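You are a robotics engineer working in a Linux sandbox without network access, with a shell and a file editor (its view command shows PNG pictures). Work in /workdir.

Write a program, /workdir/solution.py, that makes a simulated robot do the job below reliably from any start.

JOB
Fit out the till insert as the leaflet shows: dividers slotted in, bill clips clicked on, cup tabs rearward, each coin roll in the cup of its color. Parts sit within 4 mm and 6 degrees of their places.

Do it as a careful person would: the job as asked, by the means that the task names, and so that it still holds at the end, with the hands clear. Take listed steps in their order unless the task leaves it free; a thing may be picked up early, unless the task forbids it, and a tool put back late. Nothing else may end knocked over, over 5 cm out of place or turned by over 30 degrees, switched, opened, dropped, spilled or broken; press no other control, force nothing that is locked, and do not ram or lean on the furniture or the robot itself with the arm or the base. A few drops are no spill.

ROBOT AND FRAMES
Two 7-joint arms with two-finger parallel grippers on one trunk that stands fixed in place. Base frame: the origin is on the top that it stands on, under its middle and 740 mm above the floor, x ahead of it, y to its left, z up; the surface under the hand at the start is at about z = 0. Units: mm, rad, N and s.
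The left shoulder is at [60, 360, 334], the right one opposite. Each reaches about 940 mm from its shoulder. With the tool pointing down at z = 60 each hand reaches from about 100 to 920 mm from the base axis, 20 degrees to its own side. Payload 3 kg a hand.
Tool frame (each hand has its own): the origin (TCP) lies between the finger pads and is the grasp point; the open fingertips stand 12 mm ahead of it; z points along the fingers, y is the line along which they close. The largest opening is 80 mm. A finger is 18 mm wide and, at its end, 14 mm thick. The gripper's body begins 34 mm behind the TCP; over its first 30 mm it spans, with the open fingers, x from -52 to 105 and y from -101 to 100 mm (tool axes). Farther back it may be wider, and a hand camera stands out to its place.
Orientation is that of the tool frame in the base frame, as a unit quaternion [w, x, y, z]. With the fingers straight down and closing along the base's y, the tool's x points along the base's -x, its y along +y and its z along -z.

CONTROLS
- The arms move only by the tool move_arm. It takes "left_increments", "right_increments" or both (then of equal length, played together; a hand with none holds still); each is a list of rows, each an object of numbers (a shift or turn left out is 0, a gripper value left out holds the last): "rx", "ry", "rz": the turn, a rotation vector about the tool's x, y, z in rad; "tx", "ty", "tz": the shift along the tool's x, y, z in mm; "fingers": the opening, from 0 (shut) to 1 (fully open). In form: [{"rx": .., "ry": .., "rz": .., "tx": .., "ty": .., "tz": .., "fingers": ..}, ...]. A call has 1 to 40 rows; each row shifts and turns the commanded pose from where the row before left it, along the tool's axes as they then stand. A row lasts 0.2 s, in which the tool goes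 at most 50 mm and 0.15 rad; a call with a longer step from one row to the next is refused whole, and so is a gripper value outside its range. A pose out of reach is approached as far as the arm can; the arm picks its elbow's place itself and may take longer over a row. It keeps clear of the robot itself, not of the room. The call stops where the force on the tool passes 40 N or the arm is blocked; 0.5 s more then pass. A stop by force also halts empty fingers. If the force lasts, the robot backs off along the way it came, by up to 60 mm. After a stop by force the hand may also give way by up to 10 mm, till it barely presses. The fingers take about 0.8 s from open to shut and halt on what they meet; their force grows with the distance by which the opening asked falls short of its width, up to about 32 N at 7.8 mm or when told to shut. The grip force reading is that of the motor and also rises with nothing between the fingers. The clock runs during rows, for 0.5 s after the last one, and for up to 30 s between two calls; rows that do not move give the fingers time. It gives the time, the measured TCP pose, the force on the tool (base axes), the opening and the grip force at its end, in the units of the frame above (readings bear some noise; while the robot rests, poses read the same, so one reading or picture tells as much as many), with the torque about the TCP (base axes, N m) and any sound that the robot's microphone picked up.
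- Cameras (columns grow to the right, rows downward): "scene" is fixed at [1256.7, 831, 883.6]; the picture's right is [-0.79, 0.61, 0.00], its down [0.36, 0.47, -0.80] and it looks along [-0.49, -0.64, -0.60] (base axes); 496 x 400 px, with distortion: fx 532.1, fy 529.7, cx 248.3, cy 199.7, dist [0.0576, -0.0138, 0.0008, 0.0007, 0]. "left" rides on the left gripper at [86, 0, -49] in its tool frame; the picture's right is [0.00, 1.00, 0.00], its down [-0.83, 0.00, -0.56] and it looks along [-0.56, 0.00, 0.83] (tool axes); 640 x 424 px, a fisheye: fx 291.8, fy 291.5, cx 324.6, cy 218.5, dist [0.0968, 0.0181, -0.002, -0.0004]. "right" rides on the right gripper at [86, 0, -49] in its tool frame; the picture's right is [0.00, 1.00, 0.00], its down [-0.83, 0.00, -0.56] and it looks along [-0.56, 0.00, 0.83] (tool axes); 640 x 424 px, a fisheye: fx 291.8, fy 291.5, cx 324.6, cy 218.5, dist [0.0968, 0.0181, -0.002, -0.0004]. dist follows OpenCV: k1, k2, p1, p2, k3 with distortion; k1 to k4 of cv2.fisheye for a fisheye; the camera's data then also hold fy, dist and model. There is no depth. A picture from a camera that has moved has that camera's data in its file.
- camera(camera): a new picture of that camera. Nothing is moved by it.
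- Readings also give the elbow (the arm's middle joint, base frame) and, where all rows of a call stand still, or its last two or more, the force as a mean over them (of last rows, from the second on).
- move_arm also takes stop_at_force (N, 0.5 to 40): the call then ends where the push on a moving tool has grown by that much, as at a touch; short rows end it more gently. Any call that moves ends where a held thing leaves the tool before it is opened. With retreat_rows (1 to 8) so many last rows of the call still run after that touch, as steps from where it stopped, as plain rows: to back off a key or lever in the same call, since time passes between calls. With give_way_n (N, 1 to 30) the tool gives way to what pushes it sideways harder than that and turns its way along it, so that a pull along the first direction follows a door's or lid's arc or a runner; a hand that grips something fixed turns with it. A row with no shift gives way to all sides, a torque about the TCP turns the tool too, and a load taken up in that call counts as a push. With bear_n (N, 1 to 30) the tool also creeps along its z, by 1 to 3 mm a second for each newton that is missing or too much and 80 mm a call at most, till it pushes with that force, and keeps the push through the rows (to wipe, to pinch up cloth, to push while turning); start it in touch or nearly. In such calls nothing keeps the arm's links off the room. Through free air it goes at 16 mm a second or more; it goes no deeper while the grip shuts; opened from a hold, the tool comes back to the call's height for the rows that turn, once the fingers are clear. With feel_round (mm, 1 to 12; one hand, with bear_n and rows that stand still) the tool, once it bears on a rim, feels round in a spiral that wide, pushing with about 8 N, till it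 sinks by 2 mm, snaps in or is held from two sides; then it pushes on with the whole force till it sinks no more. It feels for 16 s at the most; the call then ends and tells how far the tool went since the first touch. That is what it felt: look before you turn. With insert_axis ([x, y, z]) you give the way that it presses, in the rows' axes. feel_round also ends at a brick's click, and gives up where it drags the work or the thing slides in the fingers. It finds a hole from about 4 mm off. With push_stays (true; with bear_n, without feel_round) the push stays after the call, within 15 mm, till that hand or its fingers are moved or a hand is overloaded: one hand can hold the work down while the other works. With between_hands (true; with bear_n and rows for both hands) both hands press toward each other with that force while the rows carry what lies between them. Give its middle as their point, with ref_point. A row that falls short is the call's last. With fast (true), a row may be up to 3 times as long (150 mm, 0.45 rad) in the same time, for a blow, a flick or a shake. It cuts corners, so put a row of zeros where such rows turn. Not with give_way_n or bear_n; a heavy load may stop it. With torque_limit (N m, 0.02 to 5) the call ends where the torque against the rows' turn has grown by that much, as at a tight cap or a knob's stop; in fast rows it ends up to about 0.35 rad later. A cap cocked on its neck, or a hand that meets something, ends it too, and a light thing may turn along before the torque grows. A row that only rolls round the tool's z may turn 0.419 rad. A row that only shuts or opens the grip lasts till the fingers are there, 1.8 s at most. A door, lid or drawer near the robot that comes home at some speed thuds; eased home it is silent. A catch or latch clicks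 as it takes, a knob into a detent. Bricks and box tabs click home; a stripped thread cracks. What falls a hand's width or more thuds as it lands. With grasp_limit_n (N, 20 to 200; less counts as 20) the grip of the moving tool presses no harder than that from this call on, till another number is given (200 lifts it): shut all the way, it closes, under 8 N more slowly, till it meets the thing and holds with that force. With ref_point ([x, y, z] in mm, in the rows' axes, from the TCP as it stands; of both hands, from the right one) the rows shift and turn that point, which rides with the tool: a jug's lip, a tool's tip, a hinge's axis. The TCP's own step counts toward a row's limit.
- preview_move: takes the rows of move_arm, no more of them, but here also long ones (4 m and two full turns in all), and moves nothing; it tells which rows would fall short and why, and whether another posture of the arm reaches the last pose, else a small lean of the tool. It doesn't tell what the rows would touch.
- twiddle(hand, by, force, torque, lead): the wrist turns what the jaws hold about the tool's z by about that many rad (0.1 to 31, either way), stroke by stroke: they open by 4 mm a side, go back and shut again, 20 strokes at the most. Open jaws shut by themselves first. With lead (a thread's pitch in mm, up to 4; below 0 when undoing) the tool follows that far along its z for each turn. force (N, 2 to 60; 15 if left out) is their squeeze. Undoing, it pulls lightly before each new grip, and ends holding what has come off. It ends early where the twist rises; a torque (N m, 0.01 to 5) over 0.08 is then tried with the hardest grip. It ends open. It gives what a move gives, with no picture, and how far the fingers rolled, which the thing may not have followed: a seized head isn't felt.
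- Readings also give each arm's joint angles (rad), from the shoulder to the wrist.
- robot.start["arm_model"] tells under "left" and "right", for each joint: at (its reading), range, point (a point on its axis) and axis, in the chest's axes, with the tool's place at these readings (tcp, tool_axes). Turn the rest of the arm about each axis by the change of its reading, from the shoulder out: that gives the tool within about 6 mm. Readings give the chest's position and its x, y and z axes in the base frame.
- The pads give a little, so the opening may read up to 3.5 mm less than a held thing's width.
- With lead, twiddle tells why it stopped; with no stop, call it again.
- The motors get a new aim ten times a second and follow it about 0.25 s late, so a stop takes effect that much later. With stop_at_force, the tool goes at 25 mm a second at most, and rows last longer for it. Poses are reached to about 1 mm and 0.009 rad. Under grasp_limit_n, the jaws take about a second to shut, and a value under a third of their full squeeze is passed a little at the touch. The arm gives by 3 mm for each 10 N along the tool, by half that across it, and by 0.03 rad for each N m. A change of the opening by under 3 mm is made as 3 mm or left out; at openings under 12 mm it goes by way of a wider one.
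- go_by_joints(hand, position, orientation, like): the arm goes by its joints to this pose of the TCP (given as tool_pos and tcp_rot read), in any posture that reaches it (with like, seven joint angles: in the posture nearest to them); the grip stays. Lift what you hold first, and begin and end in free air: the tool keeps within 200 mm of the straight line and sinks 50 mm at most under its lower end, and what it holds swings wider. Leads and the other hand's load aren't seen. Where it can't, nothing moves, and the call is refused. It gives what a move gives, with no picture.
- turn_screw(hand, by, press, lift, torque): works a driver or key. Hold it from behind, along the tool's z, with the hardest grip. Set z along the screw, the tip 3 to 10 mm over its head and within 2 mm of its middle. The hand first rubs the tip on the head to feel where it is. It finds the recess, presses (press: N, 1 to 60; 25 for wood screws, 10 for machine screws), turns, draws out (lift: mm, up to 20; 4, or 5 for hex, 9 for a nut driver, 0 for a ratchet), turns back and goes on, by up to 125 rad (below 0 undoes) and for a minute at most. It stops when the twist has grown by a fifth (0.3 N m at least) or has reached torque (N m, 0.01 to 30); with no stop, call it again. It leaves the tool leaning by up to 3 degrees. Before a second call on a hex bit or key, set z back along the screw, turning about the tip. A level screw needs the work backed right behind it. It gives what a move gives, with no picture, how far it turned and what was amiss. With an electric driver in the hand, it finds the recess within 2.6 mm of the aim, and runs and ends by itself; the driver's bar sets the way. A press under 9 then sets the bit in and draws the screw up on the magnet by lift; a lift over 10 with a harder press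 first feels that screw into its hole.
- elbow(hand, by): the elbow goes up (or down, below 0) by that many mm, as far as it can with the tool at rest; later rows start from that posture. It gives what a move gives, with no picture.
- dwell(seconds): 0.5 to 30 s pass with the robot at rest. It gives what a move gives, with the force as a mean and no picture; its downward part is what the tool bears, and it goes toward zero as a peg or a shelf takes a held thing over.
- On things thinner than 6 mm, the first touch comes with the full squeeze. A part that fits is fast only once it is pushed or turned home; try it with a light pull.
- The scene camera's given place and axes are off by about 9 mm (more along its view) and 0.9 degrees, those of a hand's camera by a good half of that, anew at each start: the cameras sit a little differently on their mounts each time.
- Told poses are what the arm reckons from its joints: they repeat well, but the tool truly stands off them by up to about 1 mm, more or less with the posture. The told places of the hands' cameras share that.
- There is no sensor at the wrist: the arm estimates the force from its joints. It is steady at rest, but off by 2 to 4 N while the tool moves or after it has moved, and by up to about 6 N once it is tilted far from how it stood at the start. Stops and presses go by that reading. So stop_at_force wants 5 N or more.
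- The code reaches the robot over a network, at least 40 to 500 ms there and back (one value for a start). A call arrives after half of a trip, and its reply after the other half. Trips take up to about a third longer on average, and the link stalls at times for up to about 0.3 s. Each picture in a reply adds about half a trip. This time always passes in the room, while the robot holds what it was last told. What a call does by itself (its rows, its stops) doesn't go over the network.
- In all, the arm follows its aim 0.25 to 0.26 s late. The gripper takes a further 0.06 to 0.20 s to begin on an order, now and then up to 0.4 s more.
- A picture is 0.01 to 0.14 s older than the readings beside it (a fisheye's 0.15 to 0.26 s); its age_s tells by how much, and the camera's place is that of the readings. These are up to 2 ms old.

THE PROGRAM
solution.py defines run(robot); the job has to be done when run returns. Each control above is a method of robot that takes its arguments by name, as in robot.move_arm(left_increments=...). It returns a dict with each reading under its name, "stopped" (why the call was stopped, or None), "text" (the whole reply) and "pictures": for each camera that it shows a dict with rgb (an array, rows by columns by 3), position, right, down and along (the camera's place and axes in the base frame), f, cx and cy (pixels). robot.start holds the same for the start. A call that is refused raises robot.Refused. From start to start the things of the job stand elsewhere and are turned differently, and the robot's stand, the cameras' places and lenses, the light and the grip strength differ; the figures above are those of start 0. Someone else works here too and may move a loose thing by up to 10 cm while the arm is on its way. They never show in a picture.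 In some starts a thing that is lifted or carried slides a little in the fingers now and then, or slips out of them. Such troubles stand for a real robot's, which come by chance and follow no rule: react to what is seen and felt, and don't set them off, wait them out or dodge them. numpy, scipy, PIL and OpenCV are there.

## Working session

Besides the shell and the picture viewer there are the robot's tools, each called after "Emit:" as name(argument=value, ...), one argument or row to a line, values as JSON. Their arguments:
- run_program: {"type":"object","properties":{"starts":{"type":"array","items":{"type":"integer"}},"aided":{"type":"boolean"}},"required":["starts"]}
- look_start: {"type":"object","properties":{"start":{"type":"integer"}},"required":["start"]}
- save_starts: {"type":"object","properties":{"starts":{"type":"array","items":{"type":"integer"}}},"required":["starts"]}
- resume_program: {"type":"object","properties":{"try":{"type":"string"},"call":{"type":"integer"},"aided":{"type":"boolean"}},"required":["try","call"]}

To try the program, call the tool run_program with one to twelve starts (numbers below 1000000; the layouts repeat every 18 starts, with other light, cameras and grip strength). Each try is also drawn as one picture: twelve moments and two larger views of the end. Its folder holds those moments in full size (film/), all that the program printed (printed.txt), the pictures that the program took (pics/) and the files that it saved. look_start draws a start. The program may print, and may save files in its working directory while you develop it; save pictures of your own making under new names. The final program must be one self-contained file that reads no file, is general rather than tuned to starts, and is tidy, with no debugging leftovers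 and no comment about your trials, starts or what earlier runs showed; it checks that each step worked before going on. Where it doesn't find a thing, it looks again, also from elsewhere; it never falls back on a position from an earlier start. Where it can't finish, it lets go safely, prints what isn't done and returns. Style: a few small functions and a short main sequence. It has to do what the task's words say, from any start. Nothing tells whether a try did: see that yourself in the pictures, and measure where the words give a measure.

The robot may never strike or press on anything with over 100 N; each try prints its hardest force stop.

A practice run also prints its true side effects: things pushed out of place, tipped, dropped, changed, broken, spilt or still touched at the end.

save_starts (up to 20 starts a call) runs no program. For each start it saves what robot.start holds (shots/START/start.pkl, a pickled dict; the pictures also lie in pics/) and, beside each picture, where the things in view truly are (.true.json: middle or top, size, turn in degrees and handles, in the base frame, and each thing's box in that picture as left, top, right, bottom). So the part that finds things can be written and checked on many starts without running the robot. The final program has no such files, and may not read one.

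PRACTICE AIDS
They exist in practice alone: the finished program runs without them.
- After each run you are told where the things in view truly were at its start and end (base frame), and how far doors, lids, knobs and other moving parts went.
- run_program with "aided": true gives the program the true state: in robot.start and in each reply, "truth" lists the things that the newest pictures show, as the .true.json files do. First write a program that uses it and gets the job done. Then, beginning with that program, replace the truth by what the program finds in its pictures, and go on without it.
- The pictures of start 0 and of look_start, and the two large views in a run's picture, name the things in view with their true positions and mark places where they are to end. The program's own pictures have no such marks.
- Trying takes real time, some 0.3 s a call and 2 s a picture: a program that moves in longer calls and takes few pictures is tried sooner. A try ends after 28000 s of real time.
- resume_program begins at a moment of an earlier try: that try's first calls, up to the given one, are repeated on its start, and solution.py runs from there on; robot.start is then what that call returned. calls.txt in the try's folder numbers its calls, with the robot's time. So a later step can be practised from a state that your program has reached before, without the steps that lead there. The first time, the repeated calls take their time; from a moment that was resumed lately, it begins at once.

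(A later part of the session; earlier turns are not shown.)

```bash
cd /workdir; cat src/a_geom.py src/b_shapes.py
```

```text
"""Fit out the till insert: long divider, short dividers, bill clips, coin cups, coin rolls.

Parts are found by matching their known shapes to the hand cameras' pictures. Each one is picked,
measured in the hand against the insert, seated by touch, and then looked at in its place. After a
mishap the hands are freed, everything is looked for anew and the step is tried again.

Poses are 4x4 matrices in the base frame; lengths are in mm and angles in degrees.
"""
import collections
import contextlib
import functools
import itertools

import cv2
import numpy as np
from scipy import fft
from scipy.spatial.transform import Rotation

inv, norm = np.linalg.inv, np.linalg.norm


class Trouble(Exception):
    """A step did not work."""


# ---------------------------------------------------------------- poses

def pose(x=0.0, y=0.0, z=0.0, yaw=0.0, pitch=0.0, roll=0.0):
    T = np.eye(4)
    T[:3, :3] = Rotation.from_euler("ZYX", [yaw, pitch, roll], degrees=True).as_matrix()
    T[:3, 3] = x, y, z
    return T


def nudge(step):
    """The pose made of a shift (mm) and a rotation vector (degrees)."""
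    T = pose(*step[:3])
    T[:3, :3] = Rotation.from_rotvec(step[3:], degrees=True).as_matrix()
    return T


def step_between(A, B):
    """The nudge, in A's axes, that leads from A to B."""
    D = inv(A) @ B
    return np.r_[D[:3, 3], Rotation.from_matrix(D[:3, :3]).as_rotvec(degrees=True)]


def apart(A, B):
    """Distance and angle between two poses."""
    step = step_between(A, B)
    return norm(step[:3]), norm(step[3:])


def near(A, B, distance, angle):
    return bool(np.all(np.less(apart(A, B), (distance, angle))))


def place(T, points):
    """Points given in T's axes, in the outer ones."""
    return np.asarray(points, float) @ T[:3, :3].T + T[:3, 3]


def raised(T, height):
    return pose(z=height) @ T


def pointing(way):
    """The yaw and pitch that turn x this way."""
    return np.degrees([np.arctan2(way[1], way[0]), -np.arctan2(way[2], norm(way[:2]))])


def levelled(T):
    """The pose set flat on the table."""
    return pose(*T[:2, 3], 0, pointing(T[:3, 0])[0])


def unit(v):
    return v / (norm(v, axis=-1, keepdims=True) + 1e-12)


# ---------------------------------------------------------------- shapes

TRAY_FLOOR = 4.0


def box(x0, x1, y0, y1, z0, z1, frame=np.eye(4)):
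    """A solid block, as the pose of its middle and its half sizes."""
    low, high = np.array([x0, y0, z0], float), np.array([x1, y1, z1], float)
    return frame @ pose(*(low + high) / 2), abs(high - low) / 2


def box_lines(block, bottom=True):
    """The block's edges, with or without those round its bottom."""
    T, half = block
    corners = [np.array(c) for c in itertools.product((-1, 1), repeat=3)]
    return [place(T, [a * half, b * half]) for a, b in itertools.combinations(corners, 2)
            if (a != b).sum() == 1 and (bottom or a[2] + b[2] >= 0)]


def rectangle(x0, x1, y0, y1, z):
    ring = [(x0, y0, z), (x1, y0, z), (x1, y1, z), (x0, y1, z)]
    return [np.array([ring[i - 1], ring[i]], float) for i in range(4)]


def dots(lines, spacing):
    """Points along the lines, and the direction of the line at each."""
    points, ways = [], []
    for a, b in lines:
        count = max(1, round((norm(b - a) - 2) / spacing))
        points += [a + (b - a) * (i + 0.75) / (count + 0.5) for i in range(count)]
        ways += [unit(b - a)] * count
    return np.array(points), np.array(ways)


def hidden(points, eye, blocks):
    """Which points have one of the blocks between them and the eye."""
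    covered = np.zeros(len(points), bool)
    for T, half in blocks:
        start, way = T[:3, :3].T @ (points - T[:3, 3]).T, T[:3, :3].T @ (eye - points).T + 1e-9
        a, b = (0.2 - half[:, None] - start) / way, (half[:, None] - 0.2 - start) / way
        enter, leave = np.minimum(a, b).max(0), np.maximum(a, b).min(0)
        covered |= (leave > np.maximum(enter, 0)) & (enter < 1)
    return covered


def gap(points, blocks):
    """The least distance from any of the points to any of the blocks; below 0 inside one."""
    least = np.inf
    for T, half in blocks:
        out = abs((points - T[:3, 3]) @ T[:3, :3]) - half
        least = min(least, (norm(np.maximum(out, 0), axis=1) + np.minimum(out.max(1), 0)).min())
    return least


def lattice(xs, ys, zs):
    return np.stack(np.meshgrid(xs, ys, zs, indexing="ij"), -1).reshape(-1, 3).astype(float)


def corners_of(blocks):
    return np.concatenate([place(T, lattice(*np.outer(half, (-1, 1)))) for T, half in blocks])


class Shape:
    """A part made of blocks: the lines that show on it, points of known colour, and the poses it may rest in."""
    cue = "light"

    def __init__(self, blocks, lines, spacing, paint, rests):
        self.blocks, self.paint, self.rests, self.corners = blocks, paint, rests, corners_of(blocks)
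        self.points, self.ways = dots(lines, spacing)
        self.size = norm(self.points[:, :2], axis=1).max()

    def outline(self, eye):
        """Points on the lines that are seen from the eye, and the lines' directions."""
        seen = ~hidden(self.points, eye, self.blocks)
        return self.points[seen], self.ways[seen]


class RollShape:
    """A coin roll along x, with a paper band near each end and a coin showing there.

    Being round, it is outlined by tint, not by shade.
    """
    cue, size = "tint", 33

    def __init__(self, colour):
        self.radius = r = DIAMETERS[colour] / 2
        self.blocks, self.rests = [box(-33, 33, -r, r, -r, r)], [pose(z=TRAY_FLOOR + r)]
        self.corners, self.points = corners_of(self.blocks), lattice(range(-32, 33, 4), [0], [0])
        self.paint = [(colour, lattice((-16, -8, 0, 8, 16), (-0.6 * r, 0.6 * r), [0.5 * r]))]
        self.paint += [("tan", lattice((-26, 26), (-0.3 * r, 0, 0.3 * r), [r]))]

    def outline(self, eye):
        r, facing = self.radius + 0.4, np.arctan2(eye[2], eye[1])
        reach = np.arccos(min(r / norm(eye[1:]), 1))
        sides = [np.array([[x, r * np.cos(a), r * np.sin(a)] for x in (-22, 22)])
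                 for a in (facing - reach, facing + reach)]
        turn = facing + reach * np.linspace(-0.75, 0.75, 7)
        rings = [np.c_[np.full(7, x), r * np.cos(turn), r * np.sin(turn)] for x in (-29.3, -22.3, 22.3, 29.3)]
        if abs(eye[0]) > 33 + 0.3 * norm(eye[1:]):
            turn = np.linspace(0, 2 * np.pi, 17)
            rings.append(np.c_[np.full(17, np.sign(eye[0]) * 32.8), 0.665 * r * np.cos(turn), 0.665 * r * np.sin(turn)])
        return dots(sides + [ring[i:i + 2] for ring in rings for i in range(len(ring) - 1)], 2.5)


# Insert: origin on the table under its middle, x toward the cups, the ledge with the studs at -x.
WALL_TOP, FLOOR, INSIDE = 36.0, 5.0, 116.0
LEDGE_X, SLOT_X, CUP_X, STUD_X, FRONT_X = -123.7, 44.2, 95.0, -133.5, 138.5
SLOT_YS, STUD_YS = (-38.67, 38.67), (-77.33, 0.0, 77.33)
CUP_YS = {"blue": -87.0, "green": -29.0, "orange": 29.0, "grey": 87.0}
DIAMETERS = {"blue": 22.0, "green": 19.0, "orange": 25.0, "grey": 27.0}
# Clip: origin in the middle of its head, x toward its foot; the strip slopes down.
STRIP, FOOT = pose(9, 0, 0, pitch=20.1), pose(98.4, 0, -33.8)


def insert_shape():
    walls = [box(-143.6, LEDGE_X, -121, 121, 0, WALL_TOP), box(FRONT_X, 143.6, -121, 121, 0, WALL_TOP)]
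    walls += [box(-143.6, 143.6, s * INSIDE, s * 121, 0, WALL_TOP) for s in (-1, 1)]
    studs = [box(STUD_X - 2.85, STUD_X + 2.85, y - 2.85, y + 2.85, WALL_TOP, 42.7) for y in STUD_YS]
    lines = rectangle(-143.6, 143.6, -121, 121, WALL_TOP) + 2 * sum((box_lines(stud, False) for stud in studs), [])
    for z in (FLOOR, WALL_TOP):
        lines += rectangle(LEDGE_X, FRONT_X, -INSIDE, INSIDE, z)
    for y in CUP_YS.values():
        lines += rectangle(CUP_X - 12.1, CUP_X + 12.1, y - 16.1, y + 16.1, FLOOR + 0.7)
    for s, t in itertools.product((-1, 1), repeat=2):
        lines += rectangle(SLOT_X + t * 3, SLOT_X + t * 6, s * INSIDE, s * (INSIDE - 5.8), 36.6)
        lines += rectangle(LEDGE_X, LEDGE_X + 5.8, s * SLOT_YS[1] + t * 3, s * SLOT_YS[1] + t * 6, 36.6)
    patch = lattice((-6, 0, 6), (-9, 0, 9), [FLOOR])
    return Shape(walls + studs, lines, 6, [(c, patch + (CUP_X, y, 0)) for c, y in CUP_YS.items()], [pose()])


def divider_shape(length, rib_places=()):
    """Along x, origin under its middle; the ribs are on its +y face."""
    plate = box(-length / 2, length / 2, -2, 2, 0, 36)
    ribs = [box(x + s * 2.5, x + s * 5.6, 2, 7, 0, 33) for x in rib_places for s in (-1, 1)]
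    ends = [line for line in box_lines(plate, False) if line[0, 0] == line[1, 0]]
    lines = box_lines(plate, False) + 2 * ends + sum((box_lines(rib, False) for rib in ribs), [])
    top, end = lattice(np.linspace(-0.48, 0.48, 24) * length, [0], [36]), lattice((5, 8, 11, 14), [0], [0])
    paint = [("bright", top), ("bright", top[:4]), ("bright", top[-4:])]
    paint += [("dim", s * end + (s * length / 2, 0, 36)) for s in (-1, 1)]
    return Shape([plate] + ribs, lines, 4, paint, [pose(z=TRAY_FLOOR)])


def rib_tops_shape():
    """The short lines across the tops of the long divider's ribs, which tell its two faces apart."""
    lines = [np.array([[x + off, y, 35] for y in (2.5, 8)]) for x in SLOT_YS for off in (-5.6, -3, 3, 5.6)]
    return Shape(divider_shape(231).blocks, lines, 1.2, [], [])


def clip_shape():
    head, foot = box(-8.8, 8.8, -9.9, 9.9, -7.8, 7.8), box(-5.9, 5.9, -8.7, 8.7, -3.9, 3.9, FOOT)
    strip = box(0, 88.8, -7, 7, -1.5, 1.5, STRIP)
    along = [line for line in box_lines(strip) if norm(line[1] - line[0]) > 50]
    paint = [("red", lattice((-5, 4), (-6, 6), (-4, 4))), ("red", place(FOOT, lattice([1], (-5, -2, 2, 5), [0])))]
    rests = [pose(z=43), pose(z=13, pitch=-19), pose(z=14, roll=90), pose(z=14, roll=-90)]
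    return Shape([head, foot, strip], 2 * box_lines(head) + box_lines(foot) + along, 3.5, paint, rests)


def cup_shape(colour):
    """Origin under its middle, tab at -x; its lower half tapers."""
    floor, tab = box(-40, 40, -24, 24, 0, 8), box(-42, -37, -14.6, 14.6, 30, 54)
    walls = [box(-42, 42, s * 25, s * 28, 8, 30) for s in (-1, 1)]
    walls += [box(s * 39, s * 42, -28, 28, 8, 30) for s in (-1, 1)]
    lines = rectangle(-42, 42, -28, 28, 30) + rectangle(-39, 39, -25, 25, 30) + 2 * box_lines(tab, False)
    lines += [np.array([[-39, y, 15.2], [39, y, 15.2]]) for y in (-25, 25)] + rectangle(-40, 40, -24, 24, 0)
    for signs in lattice((-1, 1), (-1, 1), [1]):
        corner = np.array([[42, 28, 30], [42, 28, 15], [40, 24, 0]]) * signs
        lines += [corner[:2], corner[1:]]
    paint = [(colour, lattice(range(-30, 31, 15), (-21, -14, 14, 21), [26]))]
    return Shape(walls + [floor, tab], lines, 4, paint, [pose(z=TRAY_FLOOR)])


def tray_shape():
    """The dividers' tray, with its rim, the rail for the clips and the pegs for dividers and rolls."""
    rail = box(21.5, 37.5, -35, 119.5, 4, 35)
    pegs = [box(-114 + s * 2.5, -114 + s * 7.5, y - 6, y + 6, 4, 19) for s in (-1, 1) for y in (-85, 85)]
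    pegs += [box(x - 6, x + 6, y + s * 2.5, y + s * 7.5, 4, 19)
             for s in (-1, 1) for x in (-19, 101) for y in (-112, -72)]
    pegs += [box(x - 5, x + 5, y - 2, y + 2, 4, 12) for x in (-66, -12) for y in (25, 55, 88, 112.4)]
    rim = [box(s * 145, s * 149, -138, 138, 0, 10) for s in (-1, 1)]
    rim += [box(-149, 149, s * 134, s * 138, 0, 10) for s in (-1, 1)]
    lines = rectangle(-149, 149, -138, 138, 10) + sum((box_lines(block, False) for block in [rail, rail] + pegs), [])
    paint = [("brown", lattice(range(-135, 136, 45), range(-120, 121, 40), [TRAY_FLOOR]))]
    return Shape([rail] + pegs + rim, lines, 6, paint, [pose()])


SHAPES = {"insert": insert_shape(), "short divider": divider_shape(165),
          "long divider": divider_shape(231, SLOT_YS), "clip": clip_shape(), "tray": tray_shape()}
SHAPES.update({f"{colour} cup": cup_shape(colour) for colour in CUP_YS})
SHAPES.update({f"{colour} roll": RollShape(colour) for colour in CUP_YS})
RIB_TOPS = rib_tops_shape()


class Part:
    """A thing, where it is believed to be, and how well the pictures bore that out."""

    def __init__(self, name, at, score=0.0):
        self.name, self.at, self.score = name, at, score
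        self.kind, self.shape = name.split()[-1], SHAPES[name]
        if self.kind == "roll":
            self.at = pose(*at[:3, 3], *pointing(at[:3, 0]))

    def blocks(self):
        return [(self.at @ T, half) for T, half in self.shape.blocks]


def blocks_of(parts):
    return [block for part in parts for block in part.blocks()]


def hand_blocks(tool, opening):
    """The fingers and the gripper's body, as they stand in the way of a view."""
    half = opening / 2
    tips = [box(-10, 10, s * (half - 0.5), s * (half + 15), -9, 13, tool) for s in (-1, 1)]
    roots = [box(-12, 12, s * (half + 6), s * (half + 28), -40, -8, tool) for s in (-1, 1)]
    return tips + roots + [box(-25, 25, -102, 102, -100, -34, tool)]
```

```bash
cd /workdir; cat src/c_view.py src/d_find.py
```

```text
# ---------------------------------------------------------------- pictures and fitting

# Colours as (log red/green, log blue/green).
VIVID = {"blue": (-0.5, 0.6), "green": (-0.78, -0.44), "orange": (0.6, -0.52), "red": (0.85, 0.0)}
PALE = {"grey": (-0.06, 0.1), "tan": (0.1, -0.22), "brown": (0.1, -0.1)}


def likeness(rgb, colour):
    """How much each pixel has that colour, from 0 to 1."""
    logs = np.log(cv2.GaussianBlur(np.float32(rgb), (0, 0), 0.6) + 8)
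    tint, light = logs[..., ::2] - logs[..., 1:2], logs.min(2)
    if colour in ("bright", "dim"):
        bright = np.clip((light - cv2.GaussianBlur(light, (0, 0), 6) - 0.08) / 0.25, 0, 1)
        return bright if colour == "bright" else 1 - bright
    if colour in PALE:
        return np.exp(-(norm(tint - np.float32(PALE[colour]), axis=-1) / 0.2) ** 2)
    u, w = VIVID[colour]
    along, aside = (tint @ np.float32(way) / (u * u + w * w) for way in ((u, w), (-w, u)))
    return np.clip((along - 0.3) / 0.3, 0, 1) * np.exp(-(aside / (0.4 * np.maximum(along, 0.1))) ** 2)


def shading(rgb, cue):
    """The picture in which edges are sought: its light, or its tint alone."""
    if cue == "light":
        return np.sqrt(np.float32(rgb) + 10)
    logs = np.log(cv2.GaussianBlur(np.float32(rgb), (0, 0), 0.8) + 12)
    return 14 * (logs - logs.mean(2, keepdims=True))


def edge_field(image):
    """Per pixel: the edge's strength split by direction (two layers), and its whole strength plus the grain's."""
    image = cv2.GaussianBlur(image, (0, 0), 0.7)
    gx, gy = (cv2.Sobel(image, -1, *d, scale=1 / 8) for d in ((1, 0), (0, 1)))
    xx, yy, xy = (gx * gx).sum(2), (gy * gy).sum(2), (gx * gy).sum(2)
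    return np.dstack([xx - yy, 2 * xy, xx + yy + 0.03 + 3 * np.percentile(xx + yy, 40)])


def lookup(image, pixels):
    pixels = pixels.astype(np.float32)
    return cv2.remap(image, pixels[..., 0], pixels[..., 1], cv2.INTER_LINEAR)


class View:
    """One fisheye picture of a hand camera. `mount` is that camera's shared mounting correction."""

    def __init__(self, picture, tool, opening, mount):
        axes = np.array([picture["right"], picture["down"], picture["along"]], float).T
        self.told = pose(*picture["position"])
        self.told[:3, :3] = Rotation.from_matrix(axes).as_matrix()
        self.focal = np.array([picture["f"], picture["fy"]])
        self.centre = np.array([picture["cx"], picture["cy"]])
        self.lens = np.r_[picture["dist"][::-1], 1]
        self.mount, self.screens = mount, hand_blocks(tool, opening)
        self.rgb = rgb = picture["rgb"]
        self.edges = functools.cache(lambda cue: edge_field(shading(rgb, cue)))
        self.likeness = functools.cache(lambda colour: likeness(rgb, colour))

    @property
    def frame(self):
        return self.told @ self.mount

    @property
    def eye(self):
        return self.frame[:3, 3]

    def pixels(self, points):
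        q = place(inv(self.frame), points)
        off = np.hypot(q[..., 0], q[..., 1]) + 1e-9
        angle = np.minimum(np.arctan2(off, q[..., 2]), 1.5)
        return q[..., :2] * (angle * np.polyval(self.lens, angle ** 2) / off)[..., None] * self.focal + self.centre

    def rays(self, pixels):
        flat = (np.asarray(pixels, float) - self.centre) / self.focal
        angle = off = norm(flat, axis=-1, keepdims=True) + 1e-9
        for _ in range(10):
            angle = off / np.polyval(self.lens, angle ** 2)
        return np.concatenate([flat * np.sin(angle) / off, np.cos(angle)], -1) @ self.frame[:3, :3].T

    def shows(self, points, blocks=()):
        pixels, size = self.pixels(points), np.array(self.rgb.shape[1::-1])
        inside = ((pixels > 4) & (pixels < size - 5)).all(1) & (norm(pixels - self.centre, axis=1) < 340)
        return inside & ~hidden(points, self.eye, self.screens + list(blocks))


class Trace:
    """The lines of a shape in one view, with the picture's edge strength sampled across each of them."""

    def __init__(self, view, shape, at, reach, blocks=()):
        points, ways = shape.outline(place(inv(at), view.eye))
        points, ways = place(at, points), ways @ at[:3, :3].T
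        seen = view.shows(points, blocks)
        self.view, self.points, self.count = view, points[seen], seen.sum()
        self.pixels = view.pixels(self.points)
        self.across = unit(view.pixels(self.points + ways[seen] / 2) - self.pixels)[:, ::-1] * [1, -1]
        self.offsets = np.arange(-reach - 1, reach + 1.01, 0.5)
        if self.count:
            along = self.across[:, None, ::-1] * [-1, 1]
            line = self.pixels[:, None] + self.across[:, None] * self.offsets[:, None]
            field = sum(lookup(view.edges(shape.cue), line + k * along) for k in (-1.2, 0, 1.2)) / 3
            nx, ny = self.across.T[:, :, None]
            self.power = field[..., 0] * (nx * nx - ny * ny) + field[..., 1] * 2 * nx * ny
            self.clear = np.maximum(self.power, 0) / (field[..., 2] + 1e-9)

    def slopes(self, frame):
        """Pixels across each line per mm and per degree of a nudge of the points in that frame."""
        moves = [frame @ nudge(0.1 * step) @ inv(frame) for step in np.eye(6)]
        shifts = [self.view.pixels(place(move, self.points)) - self.pixels for move in moves]
        return np.array([(shift * self.across).sum(1) for shift in shifts]).T / 0.1

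    def peaks(self):
        """How clear an edge runs through each sampled place."""
        top = cv2.dilate(self.power, np.ones((1, 5), np.uint8))
        return self.clear * (self.power >= top)

    def nearest(self, reach):
        """The offset of the likeliest edge at each point, and its clearness."""
        merit = (self.peaks() * np.exp(-0.8 * (self.offsets / reach) ** 2))[:, 1:-1]
        row, best = np.arange(self.count), merit.argmax(1) + 1
        a, b, c = (np.sqrt(np.maximum(self.power[row, best + k], 0)) for k in (-1, 0, 1))
        between = np.clip(0.25 * (a - c) / np.minimum(a - 2 * b + c, -1e-6), -0.5, 0.5)
        return self.offsets[best] + between, self.peaks()[row, best]


def traces(views, shape, at, reach, blocks=()):
    return [t for t in (Trace(view, shape, at, reach, blocks) for view in views) if t.count > 3]


def solve(slopes, offsets, clearness, reach, so_far, spread):
    """Robust least squares for a step that moves the lines onto the edges, held back by `spread`."""
    step, hold = np.zeros(len(spread)), 1 / (np.asarray(spread, float) + 1e-4) ** 2
    for scale in (reach, reach / 2, reach / 3, reach / 4):
        weight = 0.3 * clearness / (1 + ((offsets - slopes @ step) / max(scale, 0.5)) ** 2) ** 2
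        step = np.linalg.solve(slopes.T * weight @ slopes + np.diag(hold),
                               slopes.T * weight @ offsets - hold * so_far)
    return step


def best_guess(found, frame, spread):
    """Of many trial nudges within the spread, the one that lays most lines on edges."""
    trials = np.random.default_rng(0).uniform(-1.5, 1.5, (3000, 6)) * spread
    trials *= np.linspace(0, 1, len(trials))[:, None] ** 0.25
    merit = np.zeros(len(trials))
    for trace in found:
        peaks = cv2.GaussianBlur(trace.peaks(), (0, 0), 2.5, sigmaY=0.01)
        columns = np.float32(2 * trace.slopes(frame)) @ np.float32(trials.T) - np.float32(2 * trace.offsets[0])
        rows = np.float32(np.arange(trace.count))[:, None] + 0 * columns
        merit += cv2.remap(np.float32(peaks), columns, rows, cv2.INTER_NEAREST, borderMode=cv2.BORDER_REPLICATE).sum(0)
    return trials[merit.argmax()]


def agreement(views, shape, at, blocks=()):
    """How well the pictures bear the shape out at this pose, from 0 to 1."""
    found = traces(views, shape, at, 2, blocks)
    hits = [(t.peaks() * np.exp(-0.5 * (t.offsets / 1.2) ** 2)).max(1) for t in found]
    return float(np.concatenate(hits + [np.zeros(5)]).mean())


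def fit(views, shape, at, spread, axes=None, blocks=(), search=True):
    """Fit a pose to the pictures. `spread` is how far it may be off along and about `axes` (mm, degrees)."""
    frame = pose(*at[:3, 3]) if axes is None else axes
    spread, total = np.asarray(spread, float), np.zeros(6)

    def moved():
        return frame @ nudge(total) @ inv(frame) @ at

    for share in (1, 0.35) if search else ():
        total += best_guess(traces(views, shape, moved(), 30 * share, blocks), frame @ nudge(total), spread * share)
    for reach in (4, 3, 2, 2):
        found = traces(views, shape, moved(), reach, blocks)
        if found:
            offsets, clearness = np.concatenate([t.nearest(reach) for t in found], 1)
            slopes = np.concatenate([t.slopes(frame @ nudge(total)) for t in found])
            total += solve(slopes, offsets, clearness, reach, total, spread)
    return moved(), agreement(views, shape, moved(), blocks)


def calibrate(views, insert):
    """Find a hand camera's mounting error, and the insert's pose with it, from several views of the insert."""
    mount, spread = views[0].mount, [20, 20, 0.3, 0, 0, 5, 8, 8, 8, 1, 1, 1]
    at, so_far = insert.at, np.zeros(12)
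    for reach in (16, 16, 12, 12, 8, 8, 5, 4, 3, 2, 2, 2):
        found = traces(views, insert.shape, at, reach)
        offsets, clearness = np.concatenate([t.nearest(reach) for t in found], 1)
        slopes = np.concatenate([np.c_[t.slopes(at), -t.slopes(t.view.frame)] for t in found])
        step = solve(slopes, offsets, clearness, reach, so_far, spread)
        at, mount[:] = at @ nudge(step[:6]), mount @ nudge(step[6:])
        so_far += step
    return at


# ---------------------------------------------------------------- finding parts

GRID, REACH = 1.5, 330  # the step and the half width of the area that a search covers


def paint_match(views, shape, at, blocks=()):
    """How well the worst of the shape's colours shows at this pose."""
    worst = 1.0
    for colour, points in shape.paint:
        points = place(at, points)
        seen = [lookup(v.likeness(colour), v.pixels(points)[None])[0, v.shows(points, blocks)] for v in views]
        worst = min(worst, np.concatenate(seen + [[0.5]]).mean())
    return worst


def ribs_match(views, at, blocks):
    """How well the long divider's ribs show on the face where this pose has them."""
    return max(agreement(views, RIB_TOPS, at @ pose(x), blocks) for x in (-3, -1.5, 0, 1.5, 3))


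def examine(views, name, at, spread, blocks=()):
    """The part fitted near this pose, scored by its lines and its colours."""
    at, lines = fit(views, SHAPES[name], at, spread, blocks=blocks)
    if name == "long divider":
        at = max((at, at @ pose(yaw=180)), key=lambda way_round: ribs_match(views, way_round, blocks))
    return Part(name, at, lines * min(1.0, 0.2 + 1.3 * paint_match(views, SHAPES[name], at, blocks)))


def from_above(views, centre, height, cue, colour):
    """The views laid out on a level plane, x down the rows: edges by direction (two layers), and the colour."""
    steps = np.arange(-REACH, REACH, GRID)
    points = lattice(steps + centre[0], steps + centre[1], [height])
    total, count = 0, 0.3
    for view in views:
        pixels = view.pixels(points).reshape(len(steps), -1, 2)
        seen = view.shows(points).reshape(len(steps), -1, 1)
        edges = edge_field(lookup(shading(view.rgb, cue), pixels))
        layers = np.dstack([edges[..., :2] / edges[..., 2:], lookup(view.likeness(colour), pixels)])
        total, count = total + seen * layers, count + seen
    return cv2.GaussianBlur(np.float32(total / count), (0, 0), 0.8).transpose(2, 0, 1)


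def best_of(parts):
    return max(parts, key=lambda part: part.score)


def distinct(parts, count, distance, angle):
    """So many of the best-scoring parts, leaving out those near a better one."""
    kept = []
    for part in sorted(parts, key=lambda part: -part.score)[:80]:
        if len(kept) < count and not any(near(part.at, other.at, distance, angle) for other in kept):
            kept.append(part)
    return kept


def scan(views, name, rest, centre):
    """The likeliest poses of a part that rests so, tried at every place and turn near the centre."""
    shape = SHAPES[name]
    points, ways = shape.outline(place(inv(rest), (0, 0, 1e4)))
    points, ways = place(rest, points), ways @ rest[:3, :3].T
    colour, spots = shape.paint[0][0], place(rest, shape.paint[0][1])
    level = np.percentile(points[:, 2], 65)
    flat = (abs(points[:, 2] - level) < 12) & (abs(ways[:, 2]) < 0.7)
    points, ways = points[flat], np.arctan2(ways[flat, 1], ways[flat, 0])
    layers = from_above(views, centre, level, shape.cue, colour)
    spectra, peaks = fft.rfft2(layers), []
    for yaw in np.arange(-180, 180, 200 / shape.size):
        double, stencils = 2 * (ways + np.radians(yaw)), np.zeros(layers.shape, np.float32)
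        for stencil, where, weight in zip(stencils, (points, points, spots), (np.cos(double), -np.sin(double), 0.4)):
            cells = np.rint(-place(pose(yaw=yaw), where)[:, :2] / GRID).astype(int)
            np.add.at(stencil, tuple(cells.T), weight / len(where))
        merit = fft.irfft2((fft.rfft2(stencils) * spectra).sum(0))
        for _ in range(4):
            i, j = np.unravel_index(merit.argmax(), merit.shape)
            peaks.append(Part(name, pose(*(np.array([i, j]) * GRID - REACH + centre[:2]), 0, yaw) @ rest, merit[i, j]))
            merit[max(i - 12, 0):i + 12, max(j - 12, 0):j + 12] = -1
    return [peak.at for peak in distinct(peaks, 12, 15, 25)]


def red_spots(views, centre):
    """The places near the centre that look red in all views."""
    steps = np.arange(-REACH, REACH, 3.0)
    points = lattice(steps + centre[0], steps + centre[1], np.arange(5, 62, 4))
    total, count = 0, 0
    for view in views:
        red, rows = cv2.GaussianBlur(view.likeness("red"), (0, 0), 3.5), np.split(points, len(steps))
        seen = np.concatenate([view.shows(row) for row in rows])
        found = lookup(red, np.array([view.pixels(row) for row in rows])).ravel()
        total, count = total + seen * np.log(found + 0.1), count + seen
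    redness, spots = np.exp(total / np.maximum(count, 1)) * (count > 1), []
    while redness.max() > 0.25 and len(spots) < 10:
        spots.append(points[redness.argmax()])
        redness[norm((points - spots[-1]) * (1, 1, 0.6), axis=1) < 17] = 0
    return spots


def clip_guesses(spots):
    """Poses of clips that join two red spots a clip's length apart."""
    span = FOOT[:3, 3]
    return [pose(*(head + foot) / 2, *pointing(foot - head), roll) @ inv(pose(*span / 2, *pointing(span)))
            for head, foot in itertools.permutations(spots, 2) if abs(norm(foot - head) - norm(span)) < 12
            for roll in (0, 90, 180, 270)]


def overlap(part, others):
    """Whether the part would be where one of the others is. Things on the tray don't clash with it."""
    others = [other for other in others if (other.name == "tray") == (part.name == "tray")]
    return gap(np.array([T[:3, 3] for T, _ in part.blocks()]), blocks_of(others)) < 3


def fallen_cups(views, name, centre, known):
    """The best match of a cup that may lie in any way: it is tried tipped to all sides, and good fits are shaken.

    Upside down it shows few lines and matches too easily, so it is scored lower.
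    """
    middle, chance = pose(z=20), np.random.default_rng(0)
    rests = [pose(z=40, pitch=pitch, roll=roll) @ inv(middle) for pitch in range(-90, 91, 30)
             for roll in np.linspace(0, 360, max(1, round(12 * np.cos(np.radians(pitch)))), endpoint=False)]
    guesses, parts = [], []
    for rest in rests:
        guesses += [at for at in scan(views, name, rest, centre) if norm(at[:2, 3] - centre[:2]) < 220][:4]
    for count in (40, 20, 10, 5, 5, 1):
        fits = [examine(views, name, at, [5, 5, 5, 7, 7, 7]) for at in guesses]
        parts += [Part(name, part.at, part.score * (0.88 if part.at[2, 2] < -0.5 else 1)) for part in fits]
        parts = distinct([part for part in parts if not overlap(part, known)], count, 4, 8)
        shakes = [pose(yaw=180)] + [nudge(chance.normal(0, [3, 3, 3, 6, 6, 6])) for _ in range(2)]
        guesses = [part.at @ middle @ shake @ inv(middle) for part in parts for shake in shakes]
    return parts


def search(views, name, centre, known=()):
    """The places near the centre where the views show such a part, the best first."""
    shape = SHAPES[name]
    guesses = [at for rest in shape.rests for at in scan(views, name, rest, centre)]
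    spread = [3, 3, 3] + [200 / shape.size] * 3
    if name == "clip":
        guesses, spread = guesses + clip_guesses(red_spots(views, centre)), [3, 3, 4, 5, 5, 5]
    parts = [examine(views, name, at, spread) for at in guesses]
    if name in ("insert", "tray"):
        turns = [pose(yaw=yaw) for yaw in (0, 90, 180, 270)]
        shifts = [pose(*shift) for shift in lattice((-9, 0, 9), (-9, 0, 9), [0])]
        for moves in (turns, shifts):
            best = levelled(best_of(parts).at)
            guesses = [fit(views, shape, best @ move, [9, 9, 5, 0, 0, 2.5])[0] for move in moves]
            parts += [examine(views, name, at, spread) for at in guesses]
    for part in parts:
        upside_down, in_the_air = part.at[2, 2] < -0.5, place(part.at, part.shape.corners)[:, 2].min() > 15
        part.score *= 0.8 ** sum((upside_down, in_the_air))
    found = []
    for part in sorted(parts, key=lambda part: -part.score):
        if not overlap(part, found + list(known)):
            found.append(part)
    return found
```

```bash
cd /workdir; cat src/e_arm.py src/f_cell.py src/h_seat.py
```

```text
# ---------------------------------------------------------------- arms

DOWN = pose(pitch=180)
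CAMERA = pose(86, 0, -49, pitch=-34.2)
CRUISE, CARRY = 135.0, 190.0  # the least heights at which an empty and a full hand travel


def viewpoint(target, distance, yaw, elevation):
    """The tool pose from which the hand's camera looks at the target."""
    tool = pose(yaw=yaw, pitch=elevation - 55.8) @ DOWN
    return pose(*(target - place(tool @ CAMERA, (0, 0, distance)))) @ tool


class Arm:
    """One arm: the pose last commanded (`aim`), the pose read (`tool`), and what it holds."""

    def __init__(self, robot, side):
        self.robot, self.side, self.sign = robot, side, 1 if side == "left" else -1
        self.mount, self.hold, self.parked, self.heard = np.eye(4), None, False, ""
        self.read(robot.start)
        self.aim = self.tool

    def read(self, reply):
        self.tool = pose(*reply[f"{self.side}_tool_pos"])
        self.tool[:3, :3] = Rotation.from_quat(np.roll(reply[f"{self.side}_tcp_rot"], -1)).as_matrix()
        self.opening, self.push = reply[f"{self.side}_grip_width"], reply[f"{self.side}_wrist_force"][2]
        self.heard += reply["text"]

    def order(self, control, **arguments):
        """Give an order; says whether the arm carried it out to its end."""
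        try:
            reply = control(**arguments)
            self.read(reply)
            through = not reply["stopped"] and near(self.aim, self.tool, 16, 4)
        except self.robot.Refused:
            through = False
        if not through:
            self.aim = self.tool
        return through

    def play(self, rows, **options):
        return self.order(self.robot.move_arm, **{f"{self.side}_increments": rows}, **options)

    def move(self, target, pace=30, **options):
        """Go straight to a near pose; says whether the hand got there."""
        start, whole, rows = self.aim, step_between(self.aim, target), []
        count = min(int(max(norm(whole[:3]) / pace, norm(whole[3:]) / 8)) + 1, 40)
        for share in np.arange(1, count + 1) / count:
            then = start @ nudge(whole * share)
            step, self.aim = step_between(self.aim, then) * np.repeat([1, np.pi / 180], 3), then
            rows.append(dict(zip(("tx", "ty", "tz", "rx", "ry", "rz"), step.tolist())))
        return self.play(rows, **options)

    def bearing(self, tool):
        """The direction of the tool from the shoulder."""
        return np.degrees(np.arctan2(tool[1, 3] - 360 * self.sign, tool[0, 3] - 60))

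    def winding(self, tool):
        """How far the wrist's last joint stands from the middle of its range with the tool at that pose."""
        _, _, z, w = Rotation.from_matrix((tool @ DOWN)[:3, :3]).as_quat()
        return (self.sign * (np.degrees(2 * np.arctan2(z, w)) - self.bearing(tool)) + 225) % 360 - 180

    def swing(self, target):
        """Go by the joints to a pose in free air, and end there with the elbow up."""
        like = np.radians([-self.sign * self.bearing(target), 12, 0, 126, 0, 46, self.winding(target) - 45])
        turn, self.aim = np.roll(Rotation.from_matrix(target[:3, :3]).as_quat(), 1), target
        return self.order(self.robot.go_by_joints, hand=self.side, position=target[:3, 3].tolist(),
                          orientation=turn.tolist(), like=like.tolist())

    def cross(self, target):
        """Swing to a pose; if the joints find no way there, go by way of an upright pose midway."""
        start = self.tool
        if self.swing(target) or not near(self.tool, start, 1, 1):
            return self.aim is target
        middle = pose(*(start[:3, 3] + target[:3, 3]) / 2 + (0, 0, 30))
        yaw = self.bearing(middle) + self.sign * ((self.winding(start) + self.winding(target)) / 2 - 45)
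        return all(self.swing(T) or self.move(T) for T in (middle @ pose(yaw=yaw) @ DOWN, target))

    def travel(self, target):
        """Go up, across and gently down to a pose."""
        self.parked = False
        up, over = (raised(T, max(0, (CARRY if self.hold else CRUISE) - T[2, 3])) for T in (self.aim, target))
        for go, goal in ((self.move, up), (self.cross, over), (functools.partial(self.ease, force=12), target)):
            if not near(self.aim, goal, 0.01, 0.01) and not go(goal):
                if self.hold:
                    self.hold.check()
                raise Trouble(f"the {self.side} hand did not get where it should")

    def slack(self):
        """What must be added to a pose for the tool to stand there."""
        return self.aim @ inv(self.tool)

    def reach(self, target):
        """Go to a near pose in free air, as exactly as the arm can."""
        for _ in range(3):
            if not self.ease(self.slack() @ target, force=12):
                raise Trouble(f"the {self.side} hand was held up")
            if near(self.tool, target, 0.4, 0.2):
                break

    def ease(self, target, force=8):
        """Go slowly to a near pose; says whether the hand got there without meeting that force."""
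        return self.move(target, pace=4, stop_at_force=force)

    def grip(self, opening):
        there = opening > 0 and abs(opening - self.opening) < 1
        return there or self.play([{"fingers": float(min(opening / 80, 1))}])

    def let_go(self):
        """Open the fingers a little and draw back."""
        self.hold = None
        self.grip(self.opening + 13)
        self.move(self.aim @ pose(z=-50), pace=15)

    def look(self):
        self.read(self.robot.dwell(seconds=0.5))
        return View(self.robot.camera(camera=self.side)["pictures"][self.side], self.tool, self.opening, self.mount)

    def look_at(self, target, distance, yaw, elevation):
        """A picture of the target; the yaw is given for the right arm and mirrored for the left."""
        if not self.hold:
            self.grip(80)
        self.travel(viewpoint(target, distance, -self.sign * yaw, elevation))
        return self.look()

    def park(self):
        if not self.parked:
            self.travel(pose(450, 450 * self.sign, 300, -40 * self.sign) @ DOWN)
            self.parked = True


# ---------------------------------------------------------------- the workplace

# A part and its place in the insert's frame.
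Step = collections.namedtuple("Step", "name seat")
STEPS = [Step("long divider", pose(SLOT_X, 0, FLOOR, 90))]
STEPS += [Step("short divider", pose((LEDGE_X + SLOT_X - 2) / 2, y, FLOOR)) for y in SLOT_YS]
STEPS += [Step("clip", pose(STUD_X + 0.3, y, WALL_TOP + 8)) for y in STUD_YS]
STEPS += [Step(f"{colour} cup", pose(CUP_X - 0.6, y, FLOOR)) for colour, y in CUP_YS.items()]
STEPS += [Step(f"{colour} roll", pose(CUP_X - 0.6, y, FLOOR + 4.5 + DIAMETERS[colour] / 2))
          for colour, y in CUP_YS.items()]
STAGES = [{0}, {1, 2}, {3, 4, 5}, {6, 7, 8, 9}, {10, 11, 12, 13}]  # the leaflet's order; free within a stage
LIKELY, SURE = 0.38, 0.5  # scores of a part's match


def names(numbers):
    return ", ".join(STEPS[k].name for k in sorted(numbers))


class Cell:
    """The two arms, the insert, the numbers of the steps done, the loose things, and grasps that failed."""

    def __init__(self, robot):
        self.left, self.right = Arm(robot, "left"), Arm(robot, "right")
        self.insert, self.done, self.loose, self.failed = None, set(), [], []

    def other(self, arm):
        return self.right if arm is self.left else self.left

    def use(self, arm):
        """Get the other arm out of this one's way."""
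        self.other(arm).park()
        return arm

    def arm_for(self, at):
        return self.left if at[1, 3] > self.insert.at[1, 3] else self.right

    def seated(self, but=None, insert=None):
        """The parts that have been seated, in the insert as known or as given."""
        return [Part(STEPS[k].name, (insert or self.insert).at @ STEPS[k].seat) for k in self.done - {but}]

    def around(self, part):
        """The tray and the other loose things that surely are there."""
        return [other for other in self.loose if other is not part and (other.score > SURE or other.name == "tray")]

    def fit_insert(self, views, blocks=()):
        """The insert's pose as these views show it, or None if it is not where it was."""
        at, score = fit(views, self.insert.shape, self.insert.at, [3, 3, 0.6, 0.15, 0.15, 1],
                        blocks=blocks_of(self.seated()) + list(blocks))
        return at if score > 0.4 else None


def find_insert(cell, arm):
    """Look for the insert from above, with the other hand if this one is full.

    It scores low where something covers a colour patch, so once it is known only places near it count.
    """
    arm, known, found = cell.use(cell.other(arm) if arm.hold else arm), cell.insert, []
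    for x, aside, yaw in ((510, 0, 0), (510, 60, 30), (480, 100, 60)):
        target = (x, aside * arm.sign, 0)
        views = [arm.look_at(target, 400, yaw, 85)]
        seen = [part for part in search(views, "insert", target) if not known or near(part.at, known.at, 150, 80)]
        for guess in filter(None, seen[:1] + [known]):
            found.append(examine(views, "insert", guess.at, [3, 3, 3, 1, 1, 1], blocks_of(cell.seated(insert=guess))))
        best = best_of(found)
        if best.score > 0.45:
            break
    if best.score < 0.14:
        raise Trouble("the insert is not in sight")
    cell.insert = Part("insert", levelled(best.at))


def calibrate_camera(cell, arm):
    """Look at the empty insert from five sides to find how this hand's camera sits on its mount."""
    for _ in range(3):
        middle = place(cell.insert.at, (0, 0, 20))
        views = [cell.use(arm).look_at(middle, *how)
                 for how in ((270, 0, 85), (250, -50, 62), (250, 70, 60), (250, 170, 62), (270, 170, 85))]
        for guess in itertools.chain([cell.insert], (search([view], "insert", middle)[0] for view in views)):
            at = calibrate(views, Part("insert", levelled(guess.at)))
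            scores = [agreement([view], cell.insert.shape, at) for view in views]
            if min(scores) > SURE:
                cell.insert.at = levelled(at)
                return
            arm.mount[:] = np.eye(4)
        cell.insert = None
        find_insert(cell, arm)
    raise Trouble("the pictures of the insert do not agree")


def serves(parts, numbers):
    """Whether a part for one of these steps is surely among the parts."""
    return any(part.name == STEPS[k].name and part.score > SURE for part in parts for k in numbers)


def by_the_leaflet(cell, part):
    """Whether the part would be behind the insert, where the leaflet stands with its drawings of parts."""
    x, y, _ = part.at[:3, 3] - cell.insert.at[:3, 3]
    return x < -200 and abs(y) < 330


def beyond_doubt(parts):
    """The parts that need not be looked for any further. A cup, which may lie in any way, must match better."""
    return [part for part in parts if part.score > (0.61 if part.kind == "cup" else SURE)]


def parts_in(cell, views, centre, missing, found, maybe_fallen):
    """The parts found so far, and the missing ones that these views show."""
    for name in filter(missing.get, SHAPES):
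        known = cell.seated() + beyond_doubt(found)
        parts = search(views, name, centre, known)
        if name in maybe_fallen and not beyond_doubt(parts):
            parts += fallen_cups(views, name, centre, known)
        found = found + [part for part in parts if part.score > LIKELY and not by_the_leaflet(cell, part)]
    return found


def survey(cell, numbers, attempt):
    """Look over both trays for the loose parts; if one for these steps is missing, over the insert and farther out.

    Each attempt looks from another side than the last, and after the first a cup may have fallen over.
    """
    wanted = collections.Counter(["tray"] + [step.name for k, step in enumerate(STEPS) if k not in cell.done])
    maybe_fallen = [STEPS[k].name for k in numbers if attempt and "cup" in STEPS[k].name]
    found, turn = [], (0, 30, -30, 60)[attempt % 4]
    for count, (x, y) in enumerate(((30, -290), (30, 290), (0, 0), (-80, -520), (-80, 520))):
        missing = wanted - collections.Counter(part.name for part in beyond_doubt(found))
        if count >= 2 + any(missing[STEPS[k].name] for k in numbers) and serves(beyond_doubt(found), numbers):
            break
        centre = cell.insert.at[:3, 3] + (x, y, 0)
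        arm = cell.use(cell.left if centre[1] > 0 else cell.right)
        views = [arm.look_at(centre + (20, aside, 0), 340, turn, elevation)
                 for aside, elevation in ((-80, 85), (80, 85), (0, 62))]
        found = parts_in(cell, views, centre, missing, found, maybe_fallen)
    cell.loose = []
    for part in sorted(found, key=lambda part: -part.score):
        if wanted[part.name] and not overlap(part, cell.loose):
            cell.loose.append(part)
            wanted[part.name] -= 1


def offset_at_home(cell, views, k):
    """How far off its place the views show the part of step k; None unless it is in its place."""
    name, seat = STEPS[k].name, cell.insert.at @ STEPS[k].seat
    kind, blocks = name.split()[-1], blocks_of(cell.seated(but=k) + [cell.insert])
    also = {"divider": [pose(z=15, pitch=-9), pose(z=15, pitch=9)], "roll": [pose(-4), pose(4)]}.get(kind, [])
    found = best_of(examine(views, name, seat @ move, [2.5] * 6, blocks) for move in [pose()] + also)
    off = step_between(seat, found.at)
    error = off * ((0.5, 0.5, 0.5, 0, 0.5, 0.5) if kind == "roll" else 1)
    shown = found.score > (0.47 if kind == "cup" else 0.25)
    return off if shown and norm(error[:3]) < 4 and norm(error[3:]) < 6 else None


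def inspect(cell, arm, numbers):
    """Look at the insert, from more sides if need be; gives the offset of each step's part that is in place."""
    placed = {}
    for sides in (((260, 0, 82), (260, 100, 52)), ((230, 60, 80), (260, -30, 58), (260, 160, 60))):
        views = [cell.use(arm).look_at(place(cell.insert.at, (20, 0, 20)), *how) for how in sides]
        at = cell.fit_insert(views)
        if at is None:
            find_insert(cell, arm)
            continue
        cell.insert.at = levelled(at)
        offsets = {k: offset_at_home(cell, views, k) for k in numbers - set(placed)}
        placed.update({k: off for k, off in offsets.items() if off is not None})
        if set(placed) == numbers:
            break
    return placed


# ---------------------------------------------------------------- seating

def watch_divider(cell, hold, insert):
    """Have the other hand's camera measure the divider from the side, against the insert."""
    across = 125 if hold.part.name == "long divider" else 90
    view = cell.other(hold.arm).look_at(hold.at[:3, 3], 345, across, 35)
    view.screens += hand_blocks(hold.arm.tool, hold.arm.opening)
    seen = cell.fit_insert([view], hold.part.blocks())
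    if seen is None:
        raise Trouble("the insert is not where it was")
    view.told = insert @ inv(seen) @ view.told
    hold.measure(view, (4, 0, 3, 0, 3, 0))


def line_up(cell, hold, seat, height):
    """Hover over the seat and measure the held part against the insert; gives the seat as the hand sees it."""
    arm, divider = hold.arm, hold.part.kind == "divider"
    for _ in range(4):
        hover = raised(hold.tool_for(cell.insert.at @ seat), height)
        cell.use(arm).travel(hover)
        view = arm.look()
        hold.measure(view, (0, 2.2, 0, 0.1, 0, 0.5) if divider else PLAY)
        insert = cell.fit_insert([view], hold.part.blocks())
        if insert is None:
            find_insert(cell, arm)
            continue
        cell.insert.at = levelled(insert)
        if divider:
            watch_divider(cell, hold, insert)
            hold.measure(view, (0, 0.5, 0, 0.1, 0, 0.3))
        if near(hover, raised(hold.tool_for(insert @ seat), height), 6, 5):
            return insert @ seat
    raise Trouble(f"the {hold.part.name} could not be lined up")


def height_over(hold, seat):
    return hold.at[2, 3] - seat[2, 3]


def seat_divider(cell, hold, seat):
    """Dip one end into its slot, slide it to the slot's back, then bring the other end down."""
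    arm, seat = hold.arm, line_up(cell, hold, seat, 55)
    half, end = hold.part.shape.blocks[0][1][0], 1 if seat[0, 0] > -0.5 else -1

    def tilted(slide, height, dip):
        corner, slope = pose(end * half), end * np.degrees(dip / half / 2)
        return hold.tool_for(seat @ pose(end * slide, 0, height) @ corner @ pose(pitch=slope) @ inv(corner))

    arm.reach(tilted(-2, 40, 11))
    slack = arm.slack()
    for stage in ((-2, 25, 11), (2.3, 25, 11), (2.3, 23, 0), (1, 18, 0), (0.5, -4, 0)):
        if not arm.ease(slack @ tilted(*stage), force=14):
            break
    return height_over(hold, seat) < 3


def seat_clip(cell, hold, seat):
    """Set the head on its stud, feeling round for it if need be, and press until it clicks."""
    arm, seat = hold.arm, line_up(cell, hold, seat, 25)
    arm.reach(hold.tool_for(raised(seat, 11)))
    arm.heard = ""
    arm.ease(arm.slack() @ hold.tool_for(raised(seat, -3)))
    if height_over(hold, seat) > 4.5:
        arm.play([{}] * 3, bear_n=30, feel_round=4)
    for _ in range(12):
        if "snap" not in arm.heard and arm.push < 28:
            arm.move(raised(arm.aim, -1.5))
    arm.move(arm.tool)
    return "snap" in arm.heard


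def seat_cup(cell, hold, seat):
    """Lower the cup until it stands on the insert's floor."""
    arm, seat = hold.arm, line_up(cell, hold, seat, 60)
    arm.reach(hold.tool_for(raised(seat, 36)))
    arm.ease(arm.slack() @ hold.tool_for(raised(seat, -3)))
    return height_over(hold, seat) < 3.5


def seat_roll(cell, hold, seat):
    """Lower the roll into its cup as far as the rim lets the fingertips go."""
    arm, seat = hold.arm, line_up(cell, hold, seat, 70)
    tool = hold.tool_for(seat)
    tool = raised(tool, FLOOR + 30 + 13.5 - tool[2, 3])
    arm.reach(raised(tool, 12))
    arm.ease(arm.slack() @ tool)
    return near(arm.tool, tool, 4, 4)


SEATING = {"divider": seat_divider, "clip": seat_clip, "cup": seat_cup, "roll": seat_roll}


def seat_part(cell, hold, seat):
    """Seat the held part, lining it up anew if it does not go home, and let go of it."""
    arm, part = hold.arm, hold.part
    if part.kind == "roll" or part.name == "short divider":
        seat = min((seat, seat @ pose(yaw=180)), key=lambda at: abs(arm.winding(hold.tool_for(cell.insert.at @ at))))
    for shift in ((0, 0), (-1.5, 0), (-0.5, 1.2), (-0.5, -1.2)):
        home = SEATING[part.kind](cell, hold, pose(*shift) @ seat)
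        hold.check()
        if home:
            arm.let_go()
            return
        arm.move(raised(arm.aim, 40), pace=8)
        find_insert(cell, arm)
    raise Trouble(f"the {part.name} does not go home")


def push_roll(cell, arm, k, shift):
    """Draw a roll along its cup with the fingertips resting on it."""
    seat = cell.insert.at @ STEPS[k].seat
    top = seat @ pose(5, 0, SHAPES[STEPS[k].name].radius + 12) @ DOWN
    arm.grip(10)
    arm.travel(raised(top, 30))
    arm.reach(raised(top, 4))
    if not arm.ease(raised(arm.aim, -10), force=5):
        arm.move(pose(*seat[:3, 0] * shift) @ arm.aim, pace=0.7, bear_n=6)
    arm.move(raised(arm.aim, 60))


def confirm(cell, arm, k):
    """Count step k as done if its part is seen in place. A roll near one end of its cup is drawn to the middle."""
    for tries_left in (2, 1, 0):
        off = inspect(cell, arm, {k}).get(k)
        if off is None:
            return False
        if not (tries_left and "roll" in STEPS[k].name and abs(off[0]) > 2.4):
            cell.done.add(k)
            return True
        push_roll(cell, arm, k, -off[0])


# ---------------------------------------------------------------- the job

def do_step(cell, k, part, grasp):
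    """Pick the part, take it anew if the grasp won't do for seating, seat it, and see that it is in place."""
    hold = pick(cell, part, grasp)
    if grasp.cost == REGRASP and part.kind != "clip":
        put_aside(cell, hold)
        raise Trouble(f"the {part.name} lay badly and was put aside")
    if grasp.cost == REGRASP:
        on_its_side = abs(hold.grip[2, 1]) > 0.5
        hold = hand_over(cell, hold, STEPS[k].seat) if on_its_side else by_way_of_rail(cell, hold)
    seat_part(cell, hold, STEPS[k].seat)
    if not confirm(cell, hold.arm, k):
        raise Trouble(f"the {part.name} is not in its place")


def free_hands(cell):
    """Put down whatever is held and park both arms."""
    for arm in sorted((cell.left, cell.right), key=lambda arm: arm.hold is not None):
        put_down(arm)
        arm.park()


def do_one_of(cell, numbers):
    """Do one of these steps; after a mishap, free the hands, look at everything anew and try again."""
    k = None
    for attempt in range(10):
        try:
            if attempt:
                free_hands(cell)
                find_insert(cell, cell.right)
            if k is not None and STEPS[k].name != "clip" and confirm(cell, cell.right, k):
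                return
            if attempt or not serves(cell.loose, numbers):
                survey(cell, numbers, attempt)
            k, part, grasp = choose(cell, numbers)
            return do_step(cell, k, part, grasp)
        except Trouble as trouble:
            print(f"Trying again: {trouble}.")
    raise Trouble("too many attempts have failed")


def run(robot):
    cell, everything = Cell(robot), set(range(len(STEPS)))
    try:
        find_insert(cell, cell.left)
        for arm in (cell.left, cell.right):
            calibrate_camera(cell, arm)
        for _ in range(3):
            for stage in STAGES:
                while stage - cell.done:
                    do_one_of(cell, stage - cell.done)
            cell.done = set(inspect(cell, cell.right, everything))
            if cell.done == everything:
                break
    except Trouble as trouble:
        print(f"Giving up: {trouble}.")
    with contextlib.suppress(Trouble):
        free_hands(cell)
    print("Done." if cell.done == everything else f"Not done: {names(everything - cell.done)}.")
```

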